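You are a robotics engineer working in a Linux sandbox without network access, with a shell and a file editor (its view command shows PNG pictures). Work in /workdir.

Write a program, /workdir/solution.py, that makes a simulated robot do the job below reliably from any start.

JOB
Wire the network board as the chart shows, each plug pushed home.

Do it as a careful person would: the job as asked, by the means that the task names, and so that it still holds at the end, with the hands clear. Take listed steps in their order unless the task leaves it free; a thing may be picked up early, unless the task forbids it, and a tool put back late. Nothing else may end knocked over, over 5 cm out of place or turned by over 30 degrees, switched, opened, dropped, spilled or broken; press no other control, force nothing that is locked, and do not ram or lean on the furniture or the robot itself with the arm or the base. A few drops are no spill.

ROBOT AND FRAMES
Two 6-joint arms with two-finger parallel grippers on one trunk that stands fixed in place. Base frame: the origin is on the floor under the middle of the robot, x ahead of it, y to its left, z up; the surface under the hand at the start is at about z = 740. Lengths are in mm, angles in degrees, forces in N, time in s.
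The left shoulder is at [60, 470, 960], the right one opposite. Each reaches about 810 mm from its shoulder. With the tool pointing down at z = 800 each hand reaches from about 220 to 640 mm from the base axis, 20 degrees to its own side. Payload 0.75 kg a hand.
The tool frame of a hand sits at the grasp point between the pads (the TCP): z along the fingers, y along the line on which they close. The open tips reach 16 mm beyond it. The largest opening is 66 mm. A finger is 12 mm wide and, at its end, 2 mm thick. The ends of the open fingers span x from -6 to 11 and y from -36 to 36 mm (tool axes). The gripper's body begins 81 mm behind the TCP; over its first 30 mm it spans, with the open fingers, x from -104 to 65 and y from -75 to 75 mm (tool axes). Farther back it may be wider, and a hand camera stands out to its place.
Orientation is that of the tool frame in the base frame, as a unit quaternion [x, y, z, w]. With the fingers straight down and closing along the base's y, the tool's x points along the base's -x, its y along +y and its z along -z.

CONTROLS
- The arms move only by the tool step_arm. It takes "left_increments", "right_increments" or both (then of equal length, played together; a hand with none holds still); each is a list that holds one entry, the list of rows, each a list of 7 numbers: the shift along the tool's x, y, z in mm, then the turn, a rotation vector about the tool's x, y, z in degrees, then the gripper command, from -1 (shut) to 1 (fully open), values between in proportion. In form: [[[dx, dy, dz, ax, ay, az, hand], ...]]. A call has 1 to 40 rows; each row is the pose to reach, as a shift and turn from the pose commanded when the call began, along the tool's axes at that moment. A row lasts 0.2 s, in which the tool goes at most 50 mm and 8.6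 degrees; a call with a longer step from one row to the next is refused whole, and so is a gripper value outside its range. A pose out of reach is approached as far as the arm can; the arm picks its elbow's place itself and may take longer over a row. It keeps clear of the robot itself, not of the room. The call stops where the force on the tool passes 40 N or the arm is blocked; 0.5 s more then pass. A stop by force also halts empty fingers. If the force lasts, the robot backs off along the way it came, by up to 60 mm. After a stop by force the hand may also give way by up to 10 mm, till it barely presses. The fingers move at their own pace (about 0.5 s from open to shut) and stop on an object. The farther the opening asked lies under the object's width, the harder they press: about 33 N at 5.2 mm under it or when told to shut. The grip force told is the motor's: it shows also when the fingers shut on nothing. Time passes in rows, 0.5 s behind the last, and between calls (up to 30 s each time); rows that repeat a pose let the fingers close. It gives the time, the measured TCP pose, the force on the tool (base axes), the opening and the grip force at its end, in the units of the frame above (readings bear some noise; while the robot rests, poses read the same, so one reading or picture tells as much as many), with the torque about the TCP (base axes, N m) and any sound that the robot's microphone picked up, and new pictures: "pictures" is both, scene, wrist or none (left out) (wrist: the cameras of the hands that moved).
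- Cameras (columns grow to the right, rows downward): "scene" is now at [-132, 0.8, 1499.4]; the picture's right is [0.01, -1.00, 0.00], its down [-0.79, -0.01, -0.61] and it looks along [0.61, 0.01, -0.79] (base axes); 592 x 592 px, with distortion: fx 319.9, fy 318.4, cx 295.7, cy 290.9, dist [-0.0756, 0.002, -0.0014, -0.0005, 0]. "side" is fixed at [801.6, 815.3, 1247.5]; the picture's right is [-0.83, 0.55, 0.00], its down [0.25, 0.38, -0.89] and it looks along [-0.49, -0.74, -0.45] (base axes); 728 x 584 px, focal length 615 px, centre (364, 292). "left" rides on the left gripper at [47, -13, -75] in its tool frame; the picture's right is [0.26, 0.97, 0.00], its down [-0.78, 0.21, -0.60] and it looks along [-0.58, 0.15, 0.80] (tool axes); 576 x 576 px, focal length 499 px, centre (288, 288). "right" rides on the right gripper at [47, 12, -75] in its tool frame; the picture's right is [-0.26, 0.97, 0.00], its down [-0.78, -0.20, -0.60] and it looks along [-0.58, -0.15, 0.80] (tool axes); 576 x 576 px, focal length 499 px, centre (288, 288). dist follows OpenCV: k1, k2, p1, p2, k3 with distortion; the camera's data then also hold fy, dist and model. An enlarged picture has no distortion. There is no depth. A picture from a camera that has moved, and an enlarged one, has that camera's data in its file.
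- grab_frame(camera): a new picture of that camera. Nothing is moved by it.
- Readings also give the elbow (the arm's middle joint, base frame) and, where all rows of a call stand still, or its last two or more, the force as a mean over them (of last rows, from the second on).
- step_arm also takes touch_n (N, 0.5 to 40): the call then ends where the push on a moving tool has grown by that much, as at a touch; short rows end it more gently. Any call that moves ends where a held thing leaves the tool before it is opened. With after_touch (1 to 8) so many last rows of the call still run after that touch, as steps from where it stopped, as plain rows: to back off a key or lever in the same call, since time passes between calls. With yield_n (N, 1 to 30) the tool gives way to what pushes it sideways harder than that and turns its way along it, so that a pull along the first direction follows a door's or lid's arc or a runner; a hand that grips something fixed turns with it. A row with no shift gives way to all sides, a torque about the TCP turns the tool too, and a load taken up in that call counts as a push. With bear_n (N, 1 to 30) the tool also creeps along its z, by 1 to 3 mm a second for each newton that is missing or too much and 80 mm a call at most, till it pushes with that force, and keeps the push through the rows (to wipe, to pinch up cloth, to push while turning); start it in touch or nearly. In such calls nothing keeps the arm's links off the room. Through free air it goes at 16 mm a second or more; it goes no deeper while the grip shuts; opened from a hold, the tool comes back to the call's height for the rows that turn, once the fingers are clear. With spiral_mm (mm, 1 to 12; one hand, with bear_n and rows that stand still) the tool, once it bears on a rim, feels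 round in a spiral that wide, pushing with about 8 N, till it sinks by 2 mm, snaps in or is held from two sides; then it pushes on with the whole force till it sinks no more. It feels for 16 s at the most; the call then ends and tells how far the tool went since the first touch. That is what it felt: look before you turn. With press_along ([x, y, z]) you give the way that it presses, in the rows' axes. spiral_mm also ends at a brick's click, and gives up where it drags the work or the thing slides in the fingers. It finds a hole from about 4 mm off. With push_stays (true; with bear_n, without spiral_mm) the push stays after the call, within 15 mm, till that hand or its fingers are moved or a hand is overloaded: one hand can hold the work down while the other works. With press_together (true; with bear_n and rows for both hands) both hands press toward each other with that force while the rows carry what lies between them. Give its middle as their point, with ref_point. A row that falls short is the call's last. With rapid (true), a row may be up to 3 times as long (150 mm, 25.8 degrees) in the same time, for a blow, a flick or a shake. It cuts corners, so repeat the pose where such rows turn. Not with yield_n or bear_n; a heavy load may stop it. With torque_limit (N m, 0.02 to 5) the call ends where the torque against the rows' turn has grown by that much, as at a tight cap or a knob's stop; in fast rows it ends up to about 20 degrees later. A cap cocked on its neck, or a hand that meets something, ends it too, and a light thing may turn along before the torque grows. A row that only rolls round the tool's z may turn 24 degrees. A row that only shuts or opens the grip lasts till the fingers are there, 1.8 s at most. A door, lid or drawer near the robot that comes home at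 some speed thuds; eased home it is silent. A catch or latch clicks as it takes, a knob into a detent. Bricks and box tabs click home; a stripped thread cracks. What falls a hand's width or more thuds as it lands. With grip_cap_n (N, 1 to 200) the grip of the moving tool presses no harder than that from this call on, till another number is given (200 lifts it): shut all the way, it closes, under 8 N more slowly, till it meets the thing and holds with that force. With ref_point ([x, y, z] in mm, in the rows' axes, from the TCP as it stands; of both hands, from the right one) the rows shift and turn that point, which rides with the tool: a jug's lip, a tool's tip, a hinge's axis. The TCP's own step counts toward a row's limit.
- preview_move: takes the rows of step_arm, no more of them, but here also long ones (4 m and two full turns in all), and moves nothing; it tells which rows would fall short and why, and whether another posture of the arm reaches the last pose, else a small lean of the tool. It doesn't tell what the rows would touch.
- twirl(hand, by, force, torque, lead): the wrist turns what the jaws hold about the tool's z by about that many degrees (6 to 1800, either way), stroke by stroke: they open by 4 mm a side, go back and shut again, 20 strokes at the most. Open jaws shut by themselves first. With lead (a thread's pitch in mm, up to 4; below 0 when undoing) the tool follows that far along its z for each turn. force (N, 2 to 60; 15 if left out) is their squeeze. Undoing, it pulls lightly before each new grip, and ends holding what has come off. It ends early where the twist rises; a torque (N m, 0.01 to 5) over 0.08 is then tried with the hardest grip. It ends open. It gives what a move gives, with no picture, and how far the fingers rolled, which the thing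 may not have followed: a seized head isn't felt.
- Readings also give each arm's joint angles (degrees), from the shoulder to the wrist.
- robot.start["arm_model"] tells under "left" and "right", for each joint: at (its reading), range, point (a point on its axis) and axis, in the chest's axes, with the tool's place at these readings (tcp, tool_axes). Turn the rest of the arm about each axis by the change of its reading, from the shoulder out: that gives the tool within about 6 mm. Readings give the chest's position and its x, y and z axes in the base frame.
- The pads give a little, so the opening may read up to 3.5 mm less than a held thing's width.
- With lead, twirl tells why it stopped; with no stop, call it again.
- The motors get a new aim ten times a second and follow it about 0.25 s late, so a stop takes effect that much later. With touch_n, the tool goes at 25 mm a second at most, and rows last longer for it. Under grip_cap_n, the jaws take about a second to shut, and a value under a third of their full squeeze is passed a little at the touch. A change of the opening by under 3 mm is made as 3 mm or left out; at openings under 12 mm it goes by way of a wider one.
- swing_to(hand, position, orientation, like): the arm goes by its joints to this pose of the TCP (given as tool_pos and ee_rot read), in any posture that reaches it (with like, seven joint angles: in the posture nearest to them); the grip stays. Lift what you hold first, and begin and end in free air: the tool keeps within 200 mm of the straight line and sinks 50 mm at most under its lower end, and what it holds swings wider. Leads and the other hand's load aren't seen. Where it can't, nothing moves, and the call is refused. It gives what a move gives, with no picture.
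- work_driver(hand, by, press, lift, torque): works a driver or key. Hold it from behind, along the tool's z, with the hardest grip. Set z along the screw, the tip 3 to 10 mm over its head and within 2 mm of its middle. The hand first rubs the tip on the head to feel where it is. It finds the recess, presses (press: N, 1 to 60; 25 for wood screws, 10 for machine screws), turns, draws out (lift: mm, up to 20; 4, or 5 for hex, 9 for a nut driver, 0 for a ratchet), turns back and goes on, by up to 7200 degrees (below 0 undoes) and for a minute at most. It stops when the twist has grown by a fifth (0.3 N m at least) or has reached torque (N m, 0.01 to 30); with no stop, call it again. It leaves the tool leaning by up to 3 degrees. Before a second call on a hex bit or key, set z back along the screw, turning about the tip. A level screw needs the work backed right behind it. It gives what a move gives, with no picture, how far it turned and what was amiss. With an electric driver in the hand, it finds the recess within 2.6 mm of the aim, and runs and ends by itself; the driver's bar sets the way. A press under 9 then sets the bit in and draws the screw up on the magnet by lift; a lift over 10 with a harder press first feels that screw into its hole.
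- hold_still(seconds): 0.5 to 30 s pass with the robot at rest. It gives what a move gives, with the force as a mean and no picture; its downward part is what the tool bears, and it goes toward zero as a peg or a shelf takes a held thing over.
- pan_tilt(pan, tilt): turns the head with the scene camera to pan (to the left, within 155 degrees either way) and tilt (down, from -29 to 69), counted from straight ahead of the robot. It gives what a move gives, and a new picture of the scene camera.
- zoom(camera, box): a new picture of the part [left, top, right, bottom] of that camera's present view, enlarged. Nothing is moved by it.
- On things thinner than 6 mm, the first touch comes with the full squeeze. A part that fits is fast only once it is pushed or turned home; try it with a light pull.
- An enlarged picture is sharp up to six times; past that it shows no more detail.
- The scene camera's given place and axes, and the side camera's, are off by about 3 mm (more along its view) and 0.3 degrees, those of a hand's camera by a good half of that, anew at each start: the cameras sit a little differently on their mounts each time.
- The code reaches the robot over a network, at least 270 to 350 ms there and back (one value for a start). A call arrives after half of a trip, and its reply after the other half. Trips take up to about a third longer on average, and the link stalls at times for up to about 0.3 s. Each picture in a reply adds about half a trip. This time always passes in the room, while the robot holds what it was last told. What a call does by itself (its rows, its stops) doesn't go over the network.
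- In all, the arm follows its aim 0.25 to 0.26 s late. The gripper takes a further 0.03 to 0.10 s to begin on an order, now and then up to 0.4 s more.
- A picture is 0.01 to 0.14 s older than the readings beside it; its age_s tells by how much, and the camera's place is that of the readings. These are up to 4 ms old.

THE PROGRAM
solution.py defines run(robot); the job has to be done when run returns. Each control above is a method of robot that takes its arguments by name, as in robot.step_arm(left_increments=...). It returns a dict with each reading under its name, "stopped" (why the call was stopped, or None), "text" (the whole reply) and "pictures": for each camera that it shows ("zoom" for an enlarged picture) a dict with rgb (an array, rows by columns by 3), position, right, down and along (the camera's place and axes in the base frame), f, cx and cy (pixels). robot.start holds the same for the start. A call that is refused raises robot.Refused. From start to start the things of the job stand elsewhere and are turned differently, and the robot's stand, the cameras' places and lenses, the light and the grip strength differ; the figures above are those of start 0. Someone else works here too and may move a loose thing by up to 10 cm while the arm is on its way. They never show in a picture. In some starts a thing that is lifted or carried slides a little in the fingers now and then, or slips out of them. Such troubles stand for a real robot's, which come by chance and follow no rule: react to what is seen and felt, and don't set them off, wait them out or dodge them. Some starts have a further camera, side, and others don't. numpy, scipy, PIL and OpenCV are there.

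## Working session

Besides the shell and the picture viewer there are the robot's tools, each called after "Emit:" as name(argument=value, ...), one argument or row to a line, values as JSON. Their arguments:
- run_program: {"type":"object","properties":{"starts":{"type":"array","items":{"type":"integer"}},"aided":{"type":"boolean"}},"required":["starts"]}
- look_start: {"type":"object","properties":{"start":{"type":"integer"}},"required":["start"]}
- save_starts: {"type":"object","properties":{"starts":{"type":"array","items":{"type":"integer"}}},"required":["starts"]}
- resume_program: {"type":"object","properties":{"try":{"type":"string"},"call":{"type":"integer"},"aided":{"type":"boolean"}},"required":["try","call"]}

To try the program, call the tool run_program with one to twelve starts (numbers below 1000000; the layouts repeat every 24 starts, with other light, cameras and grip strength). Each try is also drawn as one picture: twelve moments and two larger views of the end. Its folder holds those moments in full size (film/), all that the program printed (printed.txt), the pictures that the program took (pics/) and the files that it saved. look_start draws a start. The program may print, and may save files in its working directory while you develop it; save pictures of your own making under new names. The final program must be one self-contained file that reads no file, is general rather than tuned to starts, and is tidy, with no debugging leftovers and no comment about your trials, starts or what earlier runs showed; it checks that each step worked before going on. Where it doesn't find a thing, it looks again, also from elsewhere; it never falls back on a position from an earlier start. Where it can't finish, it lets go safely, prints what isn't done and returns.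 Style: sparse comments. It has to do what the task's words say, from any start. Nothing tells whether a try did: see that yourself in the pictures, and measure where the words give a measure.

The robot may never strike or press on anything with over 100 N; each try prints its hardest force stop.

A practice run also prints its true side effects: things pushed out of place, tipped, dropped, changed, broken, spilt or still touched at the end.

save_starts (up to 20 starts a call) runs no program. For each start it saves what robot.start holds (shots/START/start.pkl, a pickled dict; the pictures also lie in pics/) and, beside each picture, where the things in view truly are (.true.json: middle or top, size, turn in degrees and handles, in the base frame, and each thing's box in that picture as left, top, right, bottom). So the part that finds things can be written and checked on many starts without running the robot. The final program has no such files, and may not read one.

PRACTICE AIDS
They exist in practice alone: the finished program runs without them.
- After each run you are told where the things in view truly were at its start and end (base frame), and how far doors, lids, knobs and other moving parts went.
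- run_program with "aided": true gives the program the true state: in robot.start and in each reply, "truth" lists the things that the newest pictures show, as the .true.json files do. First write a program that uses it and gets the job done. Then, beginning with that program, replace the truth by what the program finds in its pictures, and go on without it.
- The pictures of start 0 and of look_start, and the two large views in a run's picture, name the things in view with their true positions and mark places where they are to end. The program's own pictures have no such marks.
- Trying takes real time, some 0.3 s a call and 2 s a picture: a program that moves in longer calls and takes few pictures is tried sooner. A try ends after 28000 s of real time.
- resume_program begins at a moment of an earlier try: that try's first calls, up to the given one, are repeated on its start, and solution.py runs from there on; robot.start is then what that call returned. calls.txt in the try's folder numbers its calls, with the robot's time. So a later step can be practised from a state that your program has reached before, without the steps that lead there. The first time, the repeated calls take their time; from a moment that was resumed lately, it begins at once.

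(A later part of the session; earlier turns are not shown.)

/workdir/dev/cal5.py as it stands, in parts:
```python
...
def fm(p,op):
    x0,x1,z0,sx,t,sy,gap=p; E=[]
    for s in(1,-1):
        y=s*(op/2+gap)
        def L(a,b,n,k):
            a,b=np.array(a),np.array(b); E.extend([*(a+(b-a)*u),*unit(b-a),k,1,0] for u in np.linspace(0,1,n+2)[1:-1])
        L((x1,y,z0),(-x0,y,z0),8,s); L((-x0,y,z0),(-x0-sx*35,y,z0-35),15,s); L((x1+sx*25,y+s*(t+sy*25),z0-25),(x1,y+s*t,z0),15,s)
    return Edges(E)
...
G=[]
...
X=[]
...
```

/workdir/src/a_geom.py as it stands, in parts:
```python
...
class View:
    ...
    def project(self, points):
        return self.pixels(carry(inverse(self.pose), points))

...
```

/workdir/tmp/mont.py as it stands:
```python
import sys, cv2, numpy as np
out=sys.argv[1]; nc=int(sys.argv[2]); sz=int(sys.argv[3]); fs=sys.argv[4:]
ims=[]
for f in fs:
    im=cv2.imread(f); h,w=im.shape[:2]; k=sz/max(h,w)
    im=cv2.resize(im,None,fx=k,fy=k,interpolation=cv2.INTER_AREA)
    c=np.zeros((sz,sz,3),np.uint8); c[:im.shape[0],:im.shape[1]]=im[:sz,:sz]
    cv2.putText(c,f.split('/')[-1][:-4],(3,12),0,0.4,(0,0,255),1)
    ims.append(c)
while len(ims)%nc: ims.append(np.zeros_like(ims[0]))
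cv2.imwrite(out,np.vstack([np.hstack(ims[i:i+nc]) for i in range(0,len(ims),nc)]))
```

```bash
cd /workdir && cat src/a_geom.py dev/base0.py dev/u.py dev/cal2.py dev/cal3.py dev/cal5.py
```

```text
"""Wires the network board: finds the leads, then plugs each end in under the hand cameras' guidance."""
import cv2
import numpy as np
from scipy import ndimage
from scipy.optimize import least_squares
from scipy.spatial import cKDTree
from scipy.spatial.transform import Rotation

TABLE_Z = 740.0


# ---------------------------------------------------------------- geometry

def rigid(axes=np.eye(3), at=(0, 0, 0)):
    pose = np.eye(4)
    pose[:3, :3], pose[:3, 3] = axes, at
    return pose


def shift(x=0.0, y=0.0, z=0.0):
    return rigid(at=(x, y, z))


def turn(x=0.0, y=0.0, z=0.0):
    return rigid(cv2.Rodrigues(np.radians([x, y, z]))[0])


def twist(six):
    """The pose given by a shift (mm) and a rotation vector (degrees)."""
    return shift(*six[:3]) @ turn(*six[3:])


def untwist(pose):
    return np.r_[pose[:3, 3], Rotation.from_matrix(pose[:3, :3]).as_rotvec(degrees=True)]


def inverse(pose):
    return rigid(pose[:3, :3].T, -pose[:3, :3].T @ pose[:3, 3])


def carry(pose, points):
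    return np.asarray(points, float) @ pose[:3, :3].T + pose[:3, 3]


def norm(vectors):
    return np.linalg.norm(vectors, axis=-1)


def unit(vectors):
    return vectors / (norm(vectors)[..., None] + 1e-12)


def wrap(angle):
    return (angle + 180) % 360 - 180


def heading(direction):
    return np.degrees(np.arctan2(direction[1], direction[0]))


def sample(image, pixels):
    """The image at fractional (column, row) places; zero outside it."""
    flat = np.asarray(pixels, np.float32).reshape(-1, 2)
    rows = np.pad(flat, ((0, 1024 - len(flat) % 1024), (0, 0))).reshape(-1, 1024, 2)
    values = cv2.remap(image, rows, None, cv2.INTER_LINEAR).reshape(-1, *image.shape[2:])
    return values[:len(flat)].reshape(np.shape(pixels)[:-1] + image.shape[2:])


# ---------------------------------------------------------------- fitting edge models to pictures

class View:
    """A picture with its pinhole camera; `free` marks the pixels that the gripper does not cover."""

    def __init__(self, picture):
        self.rgb = cv2.GaussianBlur(np.asarray(picture["rgb"], np.float32), (0, 0), 0.7)
        self.focal = np.array([picture["f"], picture.get("fy", picture["f"])])
        self.centre = np.array([picture["cx"], picture["cy"]]) - 0.5
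        u, _, v = np.linalg.svd(np.array([picture[k] for k in ("right", "down", "along")], float).T)
        self.pose = rigid(u @ v, picture["position"])
        self.free = np.zeros(self.rgb.shape[:2], np.float32)
        self.free[2:-2, 2:-2] = 1

    def pixels(self, points):
        """Where points in the camera's own frame show."""
        depth = points[..., 2:]
        return np.where(depth > 10, points[..., :2] / np.maximum(depth, 10) * self.focal + self.centre, -1e4)

    def project(self, points):
        return self.pixels(carry(inverse(self.pose), points))

    def shows(self, pixels):
        return sample(self.free, pixels) > 0.99


class Edges:
    """Points on edges with their tangents. Seen along the tangent, the picture is brighter on the left
    where sign is 1 and darker where it is -1; 0 stands for either. Weight 0 is for coarse search only."""

    def __init__(self, rows):
        self.rows = np.asarray(rows, float).reshape(-1, 9)
        self.points, self.tangents = self.rows[:, :3], self.rows[:, 3:6]
        self.sign, self.weight, self.part = self.rows[:, 6:].T

    def only(self, keep):
        return Edges(self.rows[keep])

    def seen(self, view, in_camera):
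        at = view.pixels(carry(in_camera, self.points))
        way = unit(view.pixels(carry(in_camera, self.points + 0.1 * self.tangents)) - at)
        return at, np.stack([way[:, 1], -way[:, 0]], -1)


def edge_line(start, end, step, sign, weight, part=-1):
    start, end = np.array(start, float), np.array(end, float)
    count = max(2, int(norm(end - start) / step))
    return [[*(start + (end - start) * t), *unit(end - start), sign, weight, part]
            for t in np.linspace(0, 1, count + 2)[1:-1]]


def find_edges(view, edges, in_camera, reach):
    """For each model point, the best step in the picture within reach across the edge."""
    at, normal = edges.seen(view, in_camera)
    steps = np.arange(-reach - 1.5, reach + 1.51, 0.5)
    line = at[:, None] + normal[:, None] * steps[:, None]
    colour = sample(view.rgb, line)
    change = colour[:, 4:] - colour[:, :-4]
    rise = np.where(edges.sign[:, None] == 0, norm(change) / 1.73, change.mean(2) * edges.sign[:, None])
    free = view.shows(line)
    before, here, after = rise[:, :-2], rise[:, 1:-1], rise[:, 2:]
    peaks = (here >= before) & (here >= after) & free[:, :-6] & free[:, 6:] & (here > 4)
    merit = np.where(peaks, np.sqrt(np.abs(here)) * np.exp(-0.5 * (steps[3:-3] / reach) ** 2), 0)
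    pick = np.arange(len(at)), merit.argmax(1)
    fine = 0.25 * (before[pick] - after[pick]) / np.minimum(before[pick] - 2 * here[pick] + after[pick], -1e-6)
    offset = steps[3:-3][pick[1]] + np.clip(fine, -0.5, 0.5)
    return at + normal * offset[:, None], normal, merit[pick] > 0, view.shows(at)


class Fit:
    """Robust fit of parameters x, so that the model at place(x) lies on the edges of one or more views.
    model(view, in_camera) gives the edges; spread is the prior's width round zero."""

    def __init__(self, views, model, place, spread, start=None, reaches=(6, 4, 3, 2, 2), noise=1.0):
        spread = np.asarray(spread, float)
        x = np.zeros(len(spread)) if start is None else np.array(start, float)
        for reach in reaches:
            matches, parts, hits = [], [], []
            for view in views:
                to_camera = inverse(view.pose)
                edges = model(view, to_camera @ place(x))
                edges = edges.only(edges.weight > 0)
                at, normal, found, shown = find_edges(view, edges, to_camera @ place(x), reach)
                found &= shown
                matches.append((view, to_camera, edges.only(found), at[found], normal[found]))
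                parts.append(edges.part[shown])
                hits.append(found[shown])

            def misses(x):
                pose = place(x)
                return np.concatenate([((view.pixels(carry(to_camera @ pose, edges.points)) - at) * normal).sum(1)
                                       for view, to_camera, edges, at, normal in matches])

            trust = np.concatenate([m[2].weight for m in matches]) / noise
            for _ in range(3):
                miss = misses(x)
                slope = np.stack([(misses(x + 0.01 * e) - miss) / 0.01 for e in np.eye(len(x))], 1)
                weight = trust ** 2 / (1 + (miss / (0.3 * reach)) ** 2) ** 2
                self.certainty = slope.T @ (slope * weight[:, None])
                x -= np.linalg.solve(self.certainty + np.diag(spread ** -2),
                                     slope.T @ (weight * miss) + x / spread ** 2)
        self.x, self.pose = x, place(x)
        self.part, self.hit = np.concatenate(parts), np.concatenate(hits)
        self.hit[self.hit.copy()] = np.abs(misses(x)) < 0.5 * reaches[-1]

    def support(self, *parts):
        """The share of these parts' visible edge points that the picture bears out."""
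        chosen = np.isin(self.part, parts) if parts else np.ones(len(self.hit), bool)
        return self.hit[chosen].sum() / max(chosen.sum(), 1)


def gradients(view, blur):
    """Unit-like gradient of brightness, and the structure tensor of colour for edges of either sign."""
    colour = np.log(cv2.GaussianBlur(view.rgb, (0, 0), blur) + 15)
    gx, gy = (cv2.Sobel(colour, -1, *order) / 8 for order in ((1, 0), (0, 1)))
    free = cv2.erode(view.free, np.ones((5, 5)))
    power = (gx ** 2 + gy ** 2).mean(2) + (0.025 / blur) ** 2
    signed = [g.mean(2) / np.sqrt(power) for g in (gx, gy)]
    unsigned = [(gx * gx - gy * gy).mean(2) / power, 2 * (gx * gy).mean(2) / power]
    return np.stack(signed + unsigned) * free


def slide(view, field, edges, in_camera, reach, step=2):
    """The shift in the picture that best lays the edges on the gradient field, and its score."""
    at, normal = edges.seen(view, in_camera)
    field, reach = field[:, ::step, ::step], int(reach / step)
    at = np.rint(at / step).astype(int)
    near = ((at >= -reach) & (at < np.array(field.shape[:0:-1]) + reach)).all(1)
    padded = np.pad(field, ((0, 0), (2 * reach, 2 * reach), (2 * reach, 2 * reach)))
    score = np.zeros((2 * reach + 1, 2 * reach + 1), np.float32)
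    for (col, row), (a, b), sign in zip(at[near] + reach, normal[near].tolist(), edges.sign[near].tolist()):
        patch = padded[:, row:row + 2 * reach + 1, col:col + 2 * reach + 1]
        if sign:
            score += sign * a * patch[0] + sign * b * patch[1]
        else:
            score += 0.7 * (a * a - b * b) * patch[2] + 1.4 * a * b * patch[3]
    row, col = np.unravel_index(score.argmax(), score.shape)
    return float(score.max()), (np.array([col, row]) - reach) * step
import numpy as np, pickle, json, time, os
from scipy.spatial.transform import Rotation as Rot

class Rec:
    def __init__(s, robot):
        s.r = robot; s.log = []; s.start = robot.start; s.Refused = robot.Refused; s.last = robot.start; s.n = 0
        s.keep('start', {}, robot.start)
    def keep(s, name, kw, r):
        d = {k: v for k, v in r.items() if k != 'pictures'}
        d['pictures'] = {c: {k: v for k, v in p.items() if k != 'rgb'} for c, p in (r.get('pictures') or {}).items()}
        s.log.append((s.n, name, kw, d))
    def __getattr__(s, name):
        f = getattr(s.r, name)
        def g(**kw):
            s.n += 1
            r = f(**kw)
            s.keep(name, kw, r)
            if 'left_tool_pos' in r: s.last = r
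            return r
        return g
    def save(s):
        pickle.dump(s.log, open('log.pkl', 'wb'))

def pose(rb, h):
    return np.array(rb.last[h + '_tool_pos'], float), Rot.from_quat(rb.last[h + '_ee_rot']).as_matrix()

def aim(yaw, pitch, roll=0):
    return (Rot.from_euler('z', yaw, degrees=True) * Rot.from_euler('x', roll, degrees=True) * Rot.from_euler('y', 180 - pitch, degrees=True)).as_matrix()

GR = {'left': 1., 'right': 1.}
def move(rb, h, p, R=None, grip=None, v=40, w=8, hold=0, **kw):
    p0, R0 = pose(rb, h)
    if grip is not None: GR[h] = grip
    d = R0.T @ (np.asarray(p, float) - p0)
    a = np.zeros(3) if R is None else Rot.from_matrix(R0.T @ R).as_rotvec(degrees=True)
    n = int(min(40, max(1, np.ceil(np.linalg.norm(d) / v), np.ceil(np.linalg.norm(a) / w))))
    rows = [[*(d * k / n).tolist(), *(a * k / n).tolist(), GR[h]] for k in range(1, n + 1)]
    rows += [rows[-1]] * hold
    r = rb.step_arm(**{h + '_increments': [rows]}, **kw)
    if r['stopped']: print('STOP', rb.n, r['stopped'])
    return r
def show(rb, h, tag=''):
    r = rb.last
    print(rb.n, tag, r['time_s'], r[h + '_tool_pos'], r[h + '_ee_rot'], 'F', r[h + '_force'], 'op', r[h + '_opening'], r[h+'_gripper_force'], r[h + '_joint angles'])
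def run(robot):
    rb = Rec(robot)
    t = time.time()
    try: main(rb)
    finally:
        rb.save(); print('real', time.time() - t)
import numpy as np, cv2, json, glob, pickle
from scipy.spatial.transform import Rotation as Rot
def load(f):
    d=json.load(open(f[:-4]+'.json')); d['rgb']=cv2.imread(f)[:,:,::-1].copy()
    for k in ('position','right','down','along'): d[k]=np.array(d[k],float)
    return d
def camR(d):
    R=np.array([d['right'],d['down'],d['along']]).T
    U,_,V=np.linalg.svd(R); return U@V
def proj(d,P):
    q=(P-d['position'])@camR(d)
    return np.stack([d['f']*q[...,0]/q[...,2]+d['cx'],d.get('fy',d['f'])*q[...,1]/q[...,2]+d['cy']],-1)-0.5
def samp(d,P):
    uv=proj(d,P).astype(np.float32)
    return cv2.remap(d['rgb'],uv[...,0],uv[...,1],cv2.INTER_CUBIC)
def loadrun(dr):
    L=pickle.load(open(dr+'/log.pkl','rb')); fs={}
    for f in sorted(glob.glob(dr+'/pics/*.png'),key=lambda f:int(f.split('/')[-1].split('_')[0])): fs.setdefault(f[:-4].split('_')[-1],[]).append(f)
    for n,name,kw,d in L:
        for c,p in d['pictures'].items(): p['file']=fs[c].pop(0)
    return L
import sys; sys.path[:0]=['dev','src']
from u import *
from a_geom import *
SV=[293.2,249.8,177.2,136,94.8,52.7,-18.4,-60.4,-102.4,-172.6,-216.6,-289.6]; LAN=[0,1,1,0,1,1,0,0,0,1,0,1]; BOX=[0,0,1,1,1,1,2,2,2,3,3,4]
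# board frame here: origin on the table below the socket faces
par=dict(sw=32.3,hw=6.58,hh=4.52,fw=9.6,fh=8.56,fo=0.1,hr=3.27,fr=6.54,bu=-2.2,bb=3.5,bl=335.,br=-335.,bt=13.6,**{f'v{i}':float(v) for i,v in enumerate(SV)},**{f'w{i}':0. for i in range(12)})
BV=[(320,220),(204,24),(10,-130),(-144,-244),(-257,-321)]
for i,(h,d,a,b,l,r) in enumerate([(59,112,52.3,102.3,306,234),(59,119,46.3,110,179,49),(55,98,51,87.5,-9.6,-110.6),(80,117,45,107,-158,-230),(52,69,50,59,-267,-313)]):
    par.update({f'h{i}':h,f'd{i}':d,f'a{i}':a,f'b{i}':b,f'l{i}':l,f'r{i}':r})
def model(p):
    E=[]
    for i in range(12):
        v=p[f'v{i}'];w=p['sw']+p[f'w{i}']; dark=BOX[i] in(1,3)
        if LAN[i]:
            for a,b,o,k in((p['hw'],p['hh'],0,1),(p['fw'],p['fh'],p['fo'],-1 if dark else 1)):
                c=[(0,v+a,w+b+o),(0,v-a,w+b+o),(0,v-a,w-b+o),(0,v+a,w-b+o)]
                for j in range(4):
                    s,e=np.array(c[j]),np.array(c[(j+1)%4]); E+=[[*(s+(e-s)*t),*unit(e-s),k,1,i] for t in(.2,.4,.6,.8)]
        else:
            for r,k in((p['hr'],1),(p['fr'],-1 if dark else 1)):
                for t in np.arange(16)*np.pi/8: E.append([0,v+r*np.cos(t),w+r*np.sin(t),0,-np.sin(t),np.cos(t),k,1,i])
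    def L(s,e,n,k,w,part):
        s,e=np.array(s,float),np.array(e,float); E.extend([*(s+(e-s)*t),*unit(e-s),k,w,part] for t in np.linspace(0,1,n+2)[1:-1])
    L((p['bu'],335,p['bb']),(p['bu'],-335,p['bb']),90,1,.5,20)
    L((60,p['bl'],p['bt']),(0,p['bl'],p['bt']),8,0,.3,21);L((60,p['br'],p['bt']),(0,p['br'],p['bt']),8,0,.3,21)
    for i,(l,r) in enumerate(BV):
        h,d=p[f'h{i}'],p[f'd{i}']
        L((d,l,h-.6),(d,r,h-.6),int((l-r)/8),0,.5,22)
        L((p[f'a{i}'],p[f'l{i}'],h),(p[f'a{i}'],p[f'r{i}'],h),int((l-r)/12),-1,.3,23)
        L((p[f'b{i}'],p[f'l{i}'],h),(p[f'b{i}'],p[f'r{i}'],h),int((l-r)/12),1,.3,23)
        L((.7,l,h-.7),(.7,r,h-.7),int((l-r)/8),0,0,24)
        for v in(l,r): L((0,v,14),(0,v,h),6,0,0,25); L((0,v,h),(d,v,h),8,0,0,25)
    return Edges(E)
def locate(v,B,M,rng=80):
    F=gradients(v,2); C=inverse(v.pose)@B; best=(-1e9,)
    for roll in np.arange(-7.5,7.6,1.5):
        for dz in(-12,-6,0,6,12):
            T=turn(z=roll)@shift(z=dz)@C; sc,sh=slide(v,F,M,T,rng)
            if sc>best[0]: best=(sc,T,sh)
    _,T,sh=best; a=np.degrees(sh/v.focal); T=turn(-a[1],a[0])@T
    best=(-1e9,)
    for roll in(-1,0,1):
      for dz in(-4,0,4):
        T2=turn(z=roll)@shift(z=dz)@T; sc,sh=slide(v,F,M,T2,14)
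        if sc>best[0]: best=(sc,T2,sh)
    _,T,sh=best; a=np.degrees(sh/v.focal); T=turn(-a[1],a[0])@T
    return Fit([v],lambda *_:M,lambda x:v.pose@twist(x)@C,[6,6,6,3,3,3],untwist(T@inverse(C)),(10,8,6,4,3,2,2))
if __name__=='__main__':
    M=model(par); V=[]
    for s in (0,1,4,7,11,12,14,17,19,21,22,23):
        L=loadrun(f'runs/005_start{s}'); b=[t for t in L[0][3]['truth'] if t['name']=='network board'][0]
        B=shift(*b['centre'][:2],740)@turn(z=b['yaw']+90)@shift(-67.8)
        Z=[View(load(e[3]['pictures']['zoom']['file'])) for e in L if e[1]=='zoom'][:-1]
        C=inverse(Z[1].pose)@B; sc,sh=slide(Z[1],gradients(Z[1],2),M,C,40); a=np.degrees(sh/Z[1].focal)
        f=Fit(Z,lambda *_:M,lambda x:Z[1].pose@twist(x)@C,[6,6,10,.5,.5,.5],[0,0,0,-a[1],a[0],0],(8,8,6,4,3,2,2))
        print(s,'scene',f.x.round(2),f.support().round(2)); V.append([Z,f.pose,(s,'scene',0)])
        for n,name,kw,d in L:
            for h in('left','right'):
                if name=='step_arm' and h in d['pictures'] and d[h+'_opening']>60:
                    v=View(load(d['pictures'][h]['file'])); f=locate(v,B,M); V.append([[v],f.pose,(s,h,n)])
        for e in V:
            for v in e[0]: v.rgb=v.rgb.astype(np.float16)
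    keys=[k for k in par if k!='sw']; p0=dict(par)
    for it in range(5):
        M=model(par); dP=np.stack([(model({**par,k:par[k]+.01}).points-M.points)/.01 for k in keys],-1)
        A=np.diag([1e4 if k in('v7',) else 1e2 if k[0]=='w' else .1 for k in keys]).astype(float); g=A@np.array([par[k]-p0[k] for k in keys]); res=[]
        c=np.zeros(len(keys)); c[keys.index('bl')]=1; c[keys.index('br')]=-1; A+=1e6*np.outer(c,c); g+=1e6*c*(par['bl']-par['br']-669.6)
        for e in V:
            for v in e[0]: v.rgb=v.rgb.astype(np.float32)
            P0=e[0][0].pose; C=inverse(P0)@e[1]; place=lambda x:P0@twist(x)@C
            r=[5,4,3,2,2][it]
            f=Fit(e[0],lambda *_:M,place,[6,6,6,3,3,3],None,(r+1,r,r)); e[1]=f.pose; e[3:]=[f]
            Js=[];Jp=[];ms=[];ws=[]
            for v in e[0]:
                T=inverse(v.pose)@f.pose; at,n,fd,sh=find_edges(v,M,T,r); k=fd&sh&(M.weight>0)
                m=lambda T,P:((v.pixels(carry(T,P))-at[k])*n[k]).sum(1)
                m0=m(T,M.points[k]); G=np.stack([(m(T,M.points[k]+.01*a)-m0)/.01 for a in np.eye(3)],1)
                Js.append(np.einsum('ni,nik->nk',G,dP[k])); Jp.append(np.stack([(m(inverse(v.pose)@place(f.x+.01*a),M.points[k])-m0)/.01 for a in np.eye(6)],1)); ms.append(m0); ws.append(M.weight[k]/(1+(m0/(.25*r))**2))
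                v.rgb=v.rgb.astype(np.float16)
            w=np.concatenate(ws); Js=np.vstack(Js)*w[:,None]; Jp=np.vstack(Jp)*w[:,None]; m0=np.concatenate(ms); res.append(np.median(abs(m0))); m0=m0*w
            Q=np.linalg.qr(Jp)[0]; Js-=Q@(Q.T@Js); A+=Js.T@Js; g+=Js.T@m0
        dx=-np.linalg.solve(A,g)
        for k,x in zip(keys,dx): par[k]+=x
        print(np.percentile(res,[10,50,90,100]).round(3))
    print({k:round(float(v),2) for k,v in par.items()})
    pickle.dump((par,[(e[2],inverse(e[0][0].pose)@e[1],e[3].certainty,e[3].support(*range(12)),e[3].support(22)) for e in V]),open('tmp/cal2.pkl','wb'))
import sys; sys.path[:0]=['dev','src']
from u import *
from a_geom import *
np.set_printoptions(suppress=True,linewidth=200,precision=2)
par,obs=pickle.load(open('tmp/cal2.pkl','rb')); obs={o[0]:o[1:] for o in obs}
J6=[0,1,3,4,5,6]
def chain(m,q):
    T=shift(0,0,960); ax=[];pt=[]
    for j in J6:
        a=np.array(m['axis'][j]);p=np.array(m['point'][j]); ax.append(T[:3,:3]@a); pt.append(carry(T,p))
        T=T@shift(*p)@turn(*(a*(q[j]-m['at'][j])))@shift(*-p)
    return np.array(ax),np.array(pt),T@rigid(np.array(m['tool_axes']).T,m['tcp'])
def jac(ax,pt,p): return np.vstack([np.radians(np.cross(ax,p-pt)).T,ax.T])
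D={}
for s in (0,1,4,7,11,12,14,17,19,21,22,23):
    L=loadrun(f'runs/005_start{s}'); b=[t for t in L[0][3]['truth'] if t['name']=='network board'][0]
    B=shift(*b['centre'][:2],740)@turn(z=b['yaw']+90)@shift(-69,.45); O=[]
    for n,name,kw,d in L:
        for hi,h in enumerate(('left','right')):
            if (s,h,n) in obs:
                C,info,s1,s2=obs[s,h,n]; T=rigid(Rot.from_quat(d[h+'_ee_rot']).as_matrix(),d[h+'_tool_pos'])
                ax,pt,F=chain(L[0][3]['arm_model'][h],d[h+'_joint angles']); p=d['pictures'][h]; cam=rigid(camR(p),p['position'])
                O.append(dict(hi=hi,n=n,C=C,T=T,J=jac(ax,pt,T[:3,3]),ax=ax,pt=pt,mount=inverse(T)@cam,s=(s1,s2),F=F,q=d[h+'_joint angles'],f=np.r_[d[h+'_force'],d[h+'_ft_torque']]))
    D[s]=(B,O)
def resid(B,o,dq,mt):
    e=o['J']@dq; T=o['T']; P=shift(*(T[:3,3]+e[:3]))@turn(*e[3:])@rigid(T[:3,:3])
    S=B@inverse(o['C'])@inverse(o['mount']@twist(mt))
    return np.r_[S[:3,3]-P[:3,3],untwist(rigid(S[:3,:3]@P[:3,:3].T))[3:]]
if __name__=='__main__':
    RR=[]
    for s,(B,O) in D.items():
        def f(x):
            Bx=B@shift(x[0],x[1])@turn(z=x[2])
            return np.concatenate([resid(Bx,o,x[3+12*o['hi']:][:6],x[9+12*o['hi']:][:6])/[1,1,1,.3,.3,.3] for o in O]+[x/([.3,.3,.3]+([3]*6+[1.7]*3+[.17]*3)*2)])
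        r=least_squares(f,np.zeros(27),loss='soft_l1'); x=r.x; R=r.fun[:-27].reshape(-1,6)*[1,1,1,.3,.3,.3]; RR.append(R)
        print(s,x[3:12],x[15:24],'rms',R.std(0), 'minsup %.2f %.2f'%tuple(np.min([o['s'] for o in O],0)))
        if s in(0,):
            for o in O: print('   raw',resid(B,o,np.zeros(6),np.zeros(6)))
    print(np.median(RR,0)); print(np.std(RR,0).mean(0))
    print('fk',np.abs([untwist(inverse(o['T'])@o['F']) for B,O in D.values() for o in O]).max(0))
    print('raw std',np.std([resid(B,o,np.zeros(6),np.zeros(6)) for B,O in D.values() for o in O],0))
    for hi in(0,1): print(np.mean([untwist(o['mount']) for B,O in D.values() for o in O if o['hi']==hi],0),np.std([untwist(o['mount']) for B,O in D.values() for o in O if o['hi']==hi],0))
import sys; sys.path[:0]=['dev','src']
from u import *
from a_geom import *
np.set_printoptions(suppress=True,linewidth=200,precision=2)
def fm(p,op):
    x0,x1,z0,sx,t,sy,gap=p; E=[]
    for s in(1,-1):
        y=s*(op/2+gap)
        def L(a,b,n,k):
            a,b=np.array(a),np.array(b); E.extend([*(a+(b-a)*u),*unit(b-a),k,1,0] for u in np.linspace(0,1,n+2)[1:-1])
        L((x1,y,z0),(-x0,y,z0),8,s); L((-x0,y,z0),(-x0-sx*35,y,z0-35),15,s); L((x1+sx*25,y+s*(t+sy*25),z0-25),(x1,y+s*t,z0),15,s)
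    return Edges(E)
def tool(d,h): return rigid(Rot.from_quat(d[h+'_ee_rot']).as_matrix(),d[h+'_tool_pos'])
G=[]
for dr in ['runs/004_start0']+sorted(glob.glob('runs/005_start*')):
    L=loadrun(dr)
    for h in('left','right'):
        es=[d for n,nm,kw,d in L if h in d['pictures']]
        es=es[-5:-2] if '004' in dr else [es[0],es[4],es[-1]]
        vs=[]
        for d in es:
            v=View(load(d['pictures'][h]['file'])); v.pose=inverse(tool(d,h))@v.pose; v.op=d[h+'_opening']; vs.append(v)
        for v in vs: v.pose=vs[0].pose
        G.append((dr,h,vs))
pts={'left':[[(114,124),(112,176),(0,378),(0,129),(452,211),(432,250),(494,575),(575,273)],[(179,141),(174,190),(0,530),(0,162),(399,198),(380,238),(426,575),(575,308)],[(232,155),(221,203),(80,575),(0,190),(351,186),(334,228),(360,575),(575,321)]],
'right':[[(135,213),(154,251),(98,575),(0,288),(458,130),(460,178),(575,390),(575,133)],[(186,200),(204,239),(166,575),(0,310),(398,145),(402,192),(575,560),(575,162)],[(233,189),(247,229),(228,575),(0,322),(346,159),(353,203),(490,575),(575,194)]]}
def f0(x):
    x0,x1,z0,sx,t,sy,gap=x[:7]; o=[x[7:]/1.5,[x1-x0,(z0-16)*3,gap*3,t-1.5]]
    for k,(dr,h,vs) in enumerate(G[:2]):
        for v,P in zip(vs,pts[h]):
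            for s,Q in((-1,P[:4]),(1,P[4:])):
                y=s*(v.op/2+gap); uv=v.project(np.array([(x1,y,z0),(-x0,y,z0),(-x0-sx*20,y,z0-20),(x1,y+s*t,z0),(x1+sx*20,y+s*(t+sy*20),z0-20)])-x[7+3*k:][:3]); Q=np.array(Q)
                cr=lambda a,b:a[0]*b[1]-a[1]*b[0]
                o+=[(uv[:2]-Q[:2]).ravel(),[cr(unit(uv[2]-uv[1]),Q[2]-uv[1])/3,cr(unit(uv[4]-uv[3]),Q[3]-uv[3])/3]]
    return np.concatenate(o)
r=least_squares(f0,[6,6,16,.2,1.5,.3,0]+[0]*6); print(r.x,r.fun.std()); p=r.x[:7]
X=[]
for it in range(4):
    A=np.diag([0,0,1e4,0,0,0,0.])+1e4*np.outer([1,-1,0,0,0,0,0],[1,-1,0,0,0,0,0]); g=A@(p-[0,0,16,0,0,0,0]); X0=X; X=[]
    for k,(dr,h,vs) in enumerate(G):
        f=Fit(vs,lambda v,T:fm(p,v.op),lambda x:shift(*-x),[2]*3,X0[k] if X0 else None,(25,15,8,4,3,2)); X.append(f.x); Js=[];ms=[]
        for v in vs:
            at,n,fd,sh=find_edges(v,fm(p,v.op),inverse(v.pose)@f.pose,4); ok=fd&sh
            m=lambda y:((v.project(fm(y[:7],v.op).points-y[7:])-at)*n).sum(1)[ok]
            y=np.r_[p,f.x]; m0=m(y); w=1/(1+m0**2); Js.append(np.stack([(m(y+1e-3*e)-m0)/1e-3 for e in np.eye(10)],1)*w[:,None]); ms.append(m0*w)
        Js=np.vstack(Js); Q=np.linalg.qr(Js[:,7:])[0]; Js=Js[:,:7]-Q@(Q.T@Js[:,:7]); A+=Js.T@Js; g+=Js.T@np.concatenate(ms)
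        if it==3: print(dr[-7:],h,f.x,f.support().round(2),end=' | ' if h=='left' else '\n')
    p=p-np.linalg.solve(A,g)
print(p.round(3).tolist(),np.mean(X,0),np.std(X,0))
```

View /workdir/start0/pics/000_scene.png

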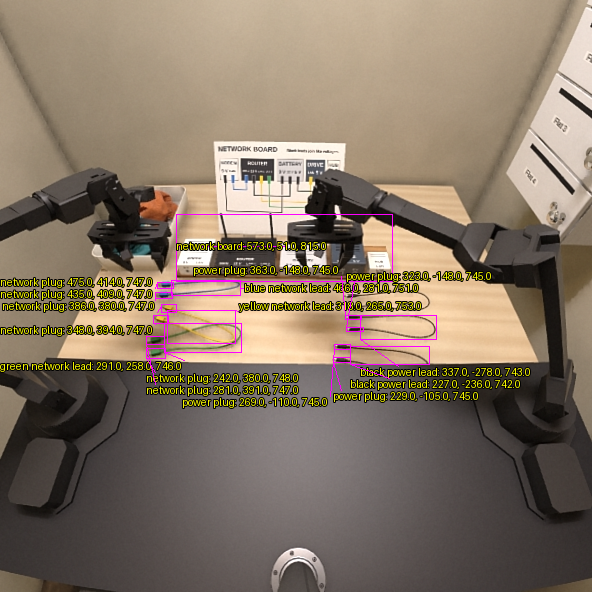

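```bash
cd /workdir && python tmp/mont.py tmp/m.png 3 576 runs/004_start0/pics/017_left.png runs/004_start0/pics/019_left.png runs/004_start0/pics/020_left.png runs/004_start0/pics/039_right.png runs/003_start0/pics/008_zoom.png runs/003_start0/pics/009_zoom.png; cat dev/e2.py; cat shots/0/pics/000_scene.true.json | head -c 3000
```

```text
import cv2
def sproj(d,P):
    R=np.array([d['right'],d['down'],d['along']]); q=(np.asarray(P,float)-d['position'])@R.T
    K=np.array([[d['f'],0,d['cx']],[0,d['fy'],d['cy']],[0,0,1]])
    return cv2.projectPoints(q,np.zeros(3),np.zeros(3),K,np.array(d['dist'],float))[0][:,0]
def main(rb):
    b=[t for t in rb.start['truth'] if t['name']=='network board'][0]
    yb=b['yaw']+90; Rb=Rot.from_euler('z',yb,degrees=True).as_matrix(); c=np.array([*b['centre'][:2],740.])
    W=lambda p:np.array(p,float)@Rb.T+c
    move(rb,'right',[300,-400,1000],aim(0,20)); move(rb,'left',[300,400,1000],aim(0,20))
    d=rb.grab_frame(camera='scene')['pictures']['scene']
    uv=sproj(d,W([[u,v,w] for u,w in((-430,0),(-20,60)) for v in(-490,490)]))
    lo,hi=np.maximum(uv.min(0),0),np.minimum(uv.max(0),591); side=hi[1]-lo[1]; n=int(np.ceil((hi[0]-lo[0])/side*1.02))
    for x in np.linspace(lo[0],hi[0]-side,n): rb.zoom(camera='scene',box=[int(x),int(lo[1]),int(x)+int(side),int(lo[1])+int(side)])
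    uv=sproj(d,W([[u,v,w] for u,w in((-70,0),(260,250)) for v in(-240,240)]))
    rb.zoom(camera='scene',box=[*map(int,uv.min(0)),*map(int,uv.max(0))])
    for h,s in(('left',1),('right',-1)):
        for p,y,pt,ro in [([-160,200,110],0,30,0),([-170,280,130],-35,30,0),([-170,120,130],35,30,0),([-150,200,200],0,0,0),([-200,150,110],60,30,0),([-140,90,80],0,35,0),([-140,260,80],0,30,15)]:
            p=W([p[0],p[1]*s,p[2]])
            move(rb,h,p,aim(yb+y*s,pt,ro*s),pictures='wrist',hold=2); show(rb,h,str(p.round()))
        move(rb,h,[330,250*s,880],aim(0,0),grip=-.5,hold=2,pictures='wrist')
        move(rb,h,[300,400*s,1000],aim(0,20),grip=1)
{"time_s": 0.0, "things": [{"name": "network board", "centre": [573.0, 51.0, 815.0], "size": [670.0, 140.0, 150.0], "yaw": -91.0, "tilt": 0, "foot_top_z": [740.0, 890.0], "box": [176, 214, 392, 281]}, {"name": "blue network lead", "centre": [466.0, 281.0, 751.0], "corners": [[438.0, 388.0, 748.0], [455.0, 189.0, 764.0], [484.0, 189.0, 747.0], [477.0, 392.0, 747.0]], "top_z": 769.0, "box": [171, 280, 240, 295]}, {"name": "network plug", "centre": [435.0, 409.0, 747.0], "size": [15.0, 13.0, 48.0], "yaw": 36.0, "tilt": 90, "foot_top_z": [740.0, 755.0], "box": [155, 292, 172, 298]}, {"name": "network plug", "centre": [475.0, 414.0, 747.0], "size": [15.0, 13.0, 48.0], "yaw": 30.0, "tilt": 90, "foot_top_z": [740.0, 755.0], "box": [157, 282, 173, 288]}, {"name": "yellow network lead", "centre": [318.0, 265.0, 753.0], "corners": [[268.0, 187.0, 768.0], [294.0, 176.0, 749.0], [378.0, 360.0, 747.0], [340.0, 373.0, 748.0]], "top_z": 775.0, "box": [167, 310, 235, 343]}, {"name": "network plug", "centre": [348.0, 394.0, 747.0], "size": [15.0, 13.0, 48.0], "yaw": 10.0, "tilt": 90, "foot_top_z": [740.0, 755.0], "box": [153, 315, 168, 323]}, {"name":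 "network plug", "centre": [386.0, 380.0, 747.0], "size": [15.0, 13.0, 48.0], "yaw": 1.0, "tilt": 90, "foot_top_z": [740.0, 755.0], "box": [161, 304, 176, 312]}, {"name": "green network lead", "centre": [291.0, 258.0, 746.0], "corners": [[248.0, 359.0, 748.0], [286.0, 167.0, 747.0], [326.0, 174.0, 742.0], [287.0, 370.0, 747.0]], "top_z": 749.0, "box": [164, 323, 241, 352]}, {"name": "network plug", "centre": [242.0, 380.0, 748.0], "size": [15.0, 13.0, 48.0], "yaw": 46.0, "tilt": 90, "foot_top_z": [740.0, 755.0], "box": [146, 348, 165, 358]}, {"name": "network plug", "centre": [281.0, 391.0, 747.0], "size": [15.0, 13.0, 48.0], "yaw": 49.0, "tilt": 90, "foot_top_z": [740.0, 755.0], "box": [146, 336, 164, 344]}, {"name": "black power lead", "centre": [337.0, -278.0, 743.0], "corners": [[308.0, -363.0, 742.0], [348.0, -369.0, 742.0], [363.0, -168.0, 745.0], [323.0, -168.0, 745.0]], "top_z": 745.0, "box": [360, 315, 436, 339]}, {"name": "power plug", "centre": [323.0, -148.0, 745.0], "size": [11.0, 11.0, 45.0], "yaw": 0.0, "tilt": 90, "foot_top_z": [738.0, 753.0], "box": [346, 327, 363, 331]}, {"name": "power plug", "centre": [363.0, -148.0, 745.0], "size": [11.0, 11.0, 45.0], "yaw": 0.0, "tilt": 90, "foot_top_z": [738.0, 753.0], "box": [345, 315, 361, 319]}, {"name": "black power lead", "centre": [227.0, -236.0, 742.0], "corners": [[188.0, -317.0, 741.0], [227.0, -328.0, 742.0], [266.0, -131.0, 745.0], [227.0, -126.0, 745.0]], "top_z": 745.0, "box": [350, 346, 429, 364]}, {"name": "power plug", "centre": [229.0, -105.0, 745.0], "size": [11.0, 11.0, 45.0], "yaw": -7.0, "tilt": 90, "foot_top_z": [738.0, 753.0], "box": [333, 357, 350, 362]}, {"name": "power plug", "centre": [269.0, -110.0, 745.0], "size": [11.0, 11.0, 45.0], "yaw": -7.0, "tilt": 90, "foot_top_z": [738.0, 753.0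], "box": [334, 344, 350, 349]}]}
```

View /workdir/tmp/m.png

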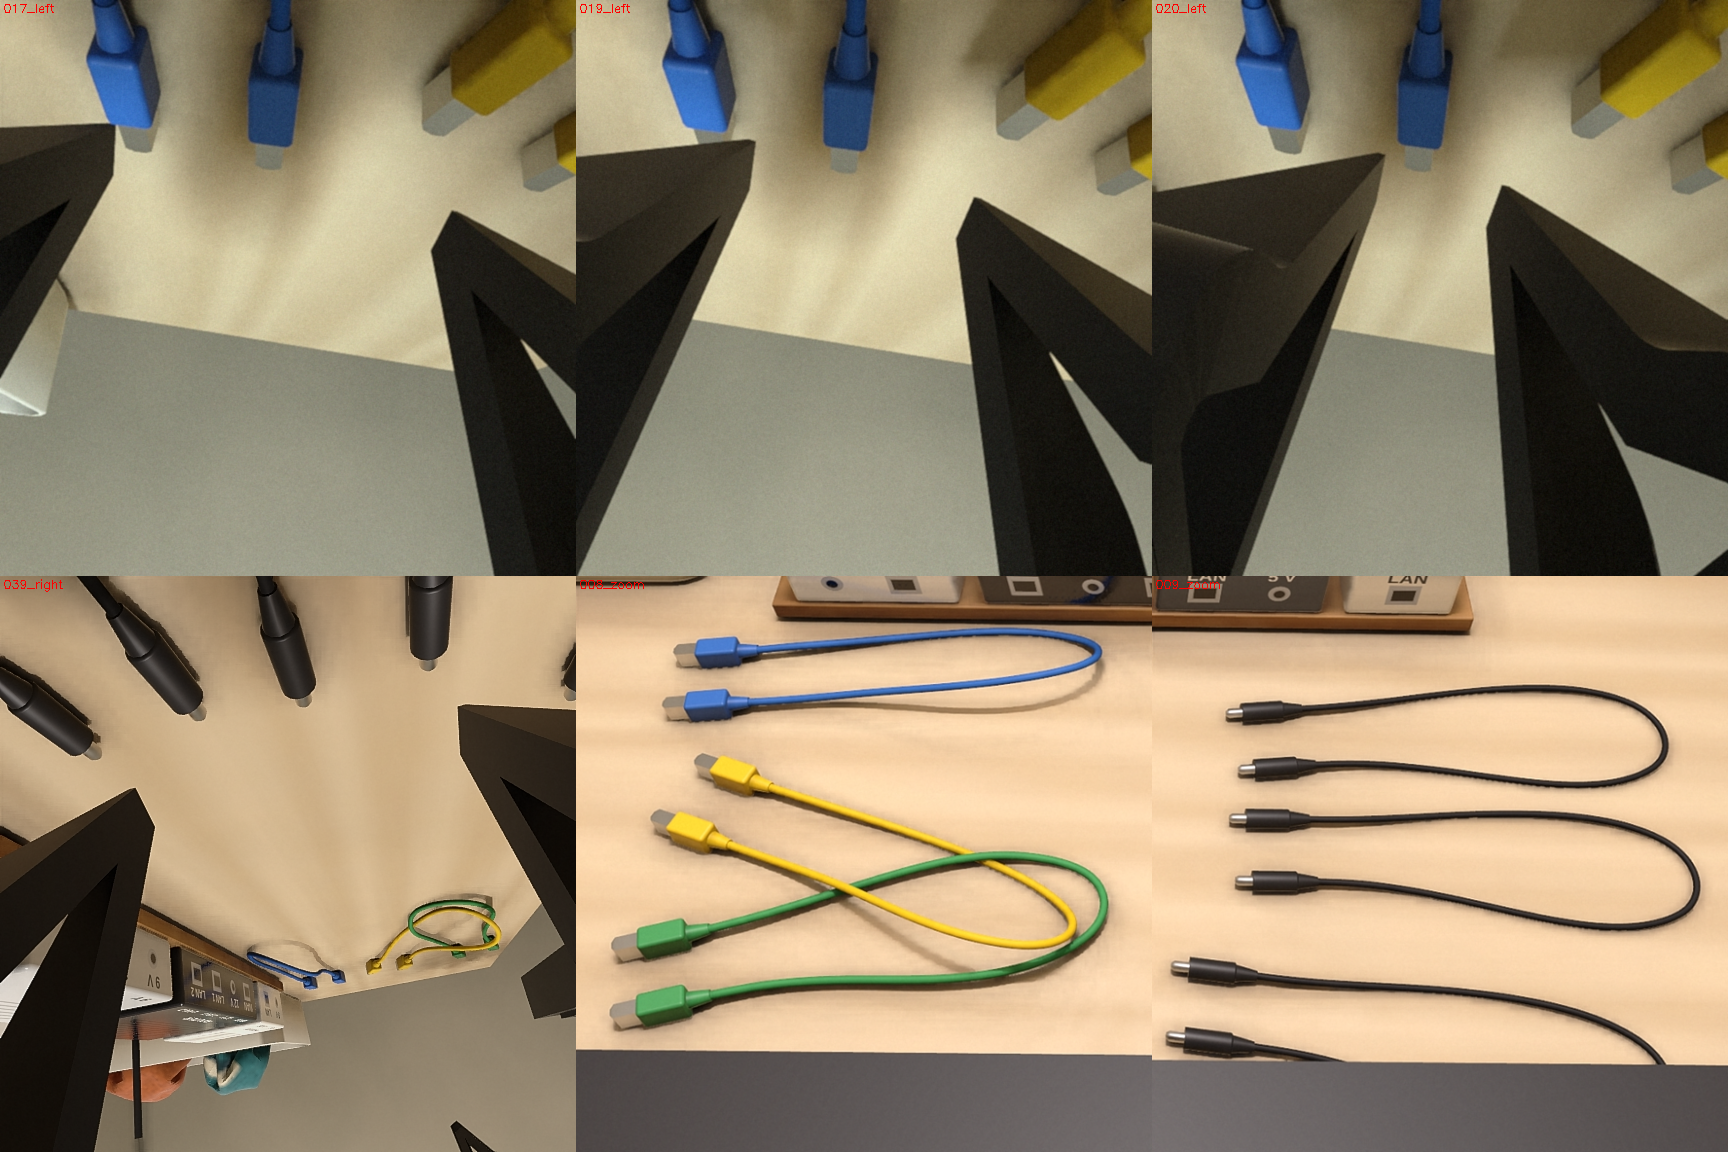

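```bash
cd /workdir && sed -i 's/L((x1,y,z0),(-x0,y,z0),8,s); L((-x0,y,z0),(-x0-sx\*35,y,z0-35),15,s); L((x1+sx\*25,y+s\*(t+sy\*25),z0-25),(x1,y+s\*t,z0),15,s)/L((x1,y,z0),(-x0,y,z0),8,-s); L((-x0,y,z0),(-x0-sx*35,y,z0-35),15,-s); L((x1+sx*25,y+s*(t+sy*25),z0-25),(x1,y+s*t,z0),15,-s)/' dev/cal5.py && cat >> dev/cal5.py <<'E'
ims=[]
for k in(0,1,2,5):
    dr,h,vs=G[k]
    for v in vs:
        im=np.ascontiguousarray(v.rgb.clip(0,255).astype(np.uint8)[:,:,::-1])
        for q in v.project(fm(p,v.op).points-X[k]): cv2.circle(im,tuple(np.rint(q).astype(int).tolist()),1,(0,0,255),-1)
        ims.append(im)
cv2.imwrite('tmp/m.png',np.vstack([np.hstack(ims[i:i+3]) for i in (0,3,6)]))
E
python dev/cal5.py
```

```text
[ 4.65  5.48 16.17  0.14  1.3   0.58  0.93 -3.17  1.14  0.27 -0.59 -2.52 -3.67] 3.6441257666196063
_start0 left [-3.94  1.13 -0.32] 0.61 | _start0 right [-1.48 -2.49 -4.18] 0.56
_start0 left [-4.8   1.36 -0.56] 0.55 | _start0 right [-2.63 -2.18 -3.81] 0.58
_start1 left [-3.13  0.53 -1.68] 0.56 | _start1 right [-2.33  0.89 -0.45] 0.49
start11 left [-3.04 -0.1  -1.63] 0.43 | start11 right [-1.15 -0.96 -2.13] 0.56
start12 left [-3.58  1.27 -2.73] 0.6 | start12 right [-2.05  2.48 -2.18] 0.51
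start14 left [-0.27 -0.65 -3.2 ] 0.51 | start14 right [-1.    2.87 -3.12] 0.54
start17 left [-1.43 -1.21 -5.16] 0.57 | start17 right [-3.91 -0.24 -1.63] 0.45
start19 left [ 0.7  -1.16 -3.41] 0.53 | start19 right [-2.17 -0.62 -1.01] 0.52
start21 left [-2.91 -1.55 -3.52] 0.51 | start21 right [-4.64 -1.07 -2.09] 0.58
start22 left [-2.45 -2.64 -3.88] 0.5 | start22 right [-3.85 -1.68 -0.38] 0.57
start23 left [-4.33  0.6  -0.75] 0.56 | start23 right [-1.92  0.27 -0.06] 0.55
_start4 left [-1.73  0.07 -3.78] 0.45 | _start4 right [-1.14  0.63 -4.95] 0.57
_start7 left [-2.69 -0.71 -4.01] 0.54 | _start7 right [-3.38 -0.7  -1.76] 0.56
[5.733, 5.733, 16.0, 0.113, -2.193, 0.707, 0.673] [-2.51 -0.23 -2.4 ] [1.34 1.38 1.49]
```

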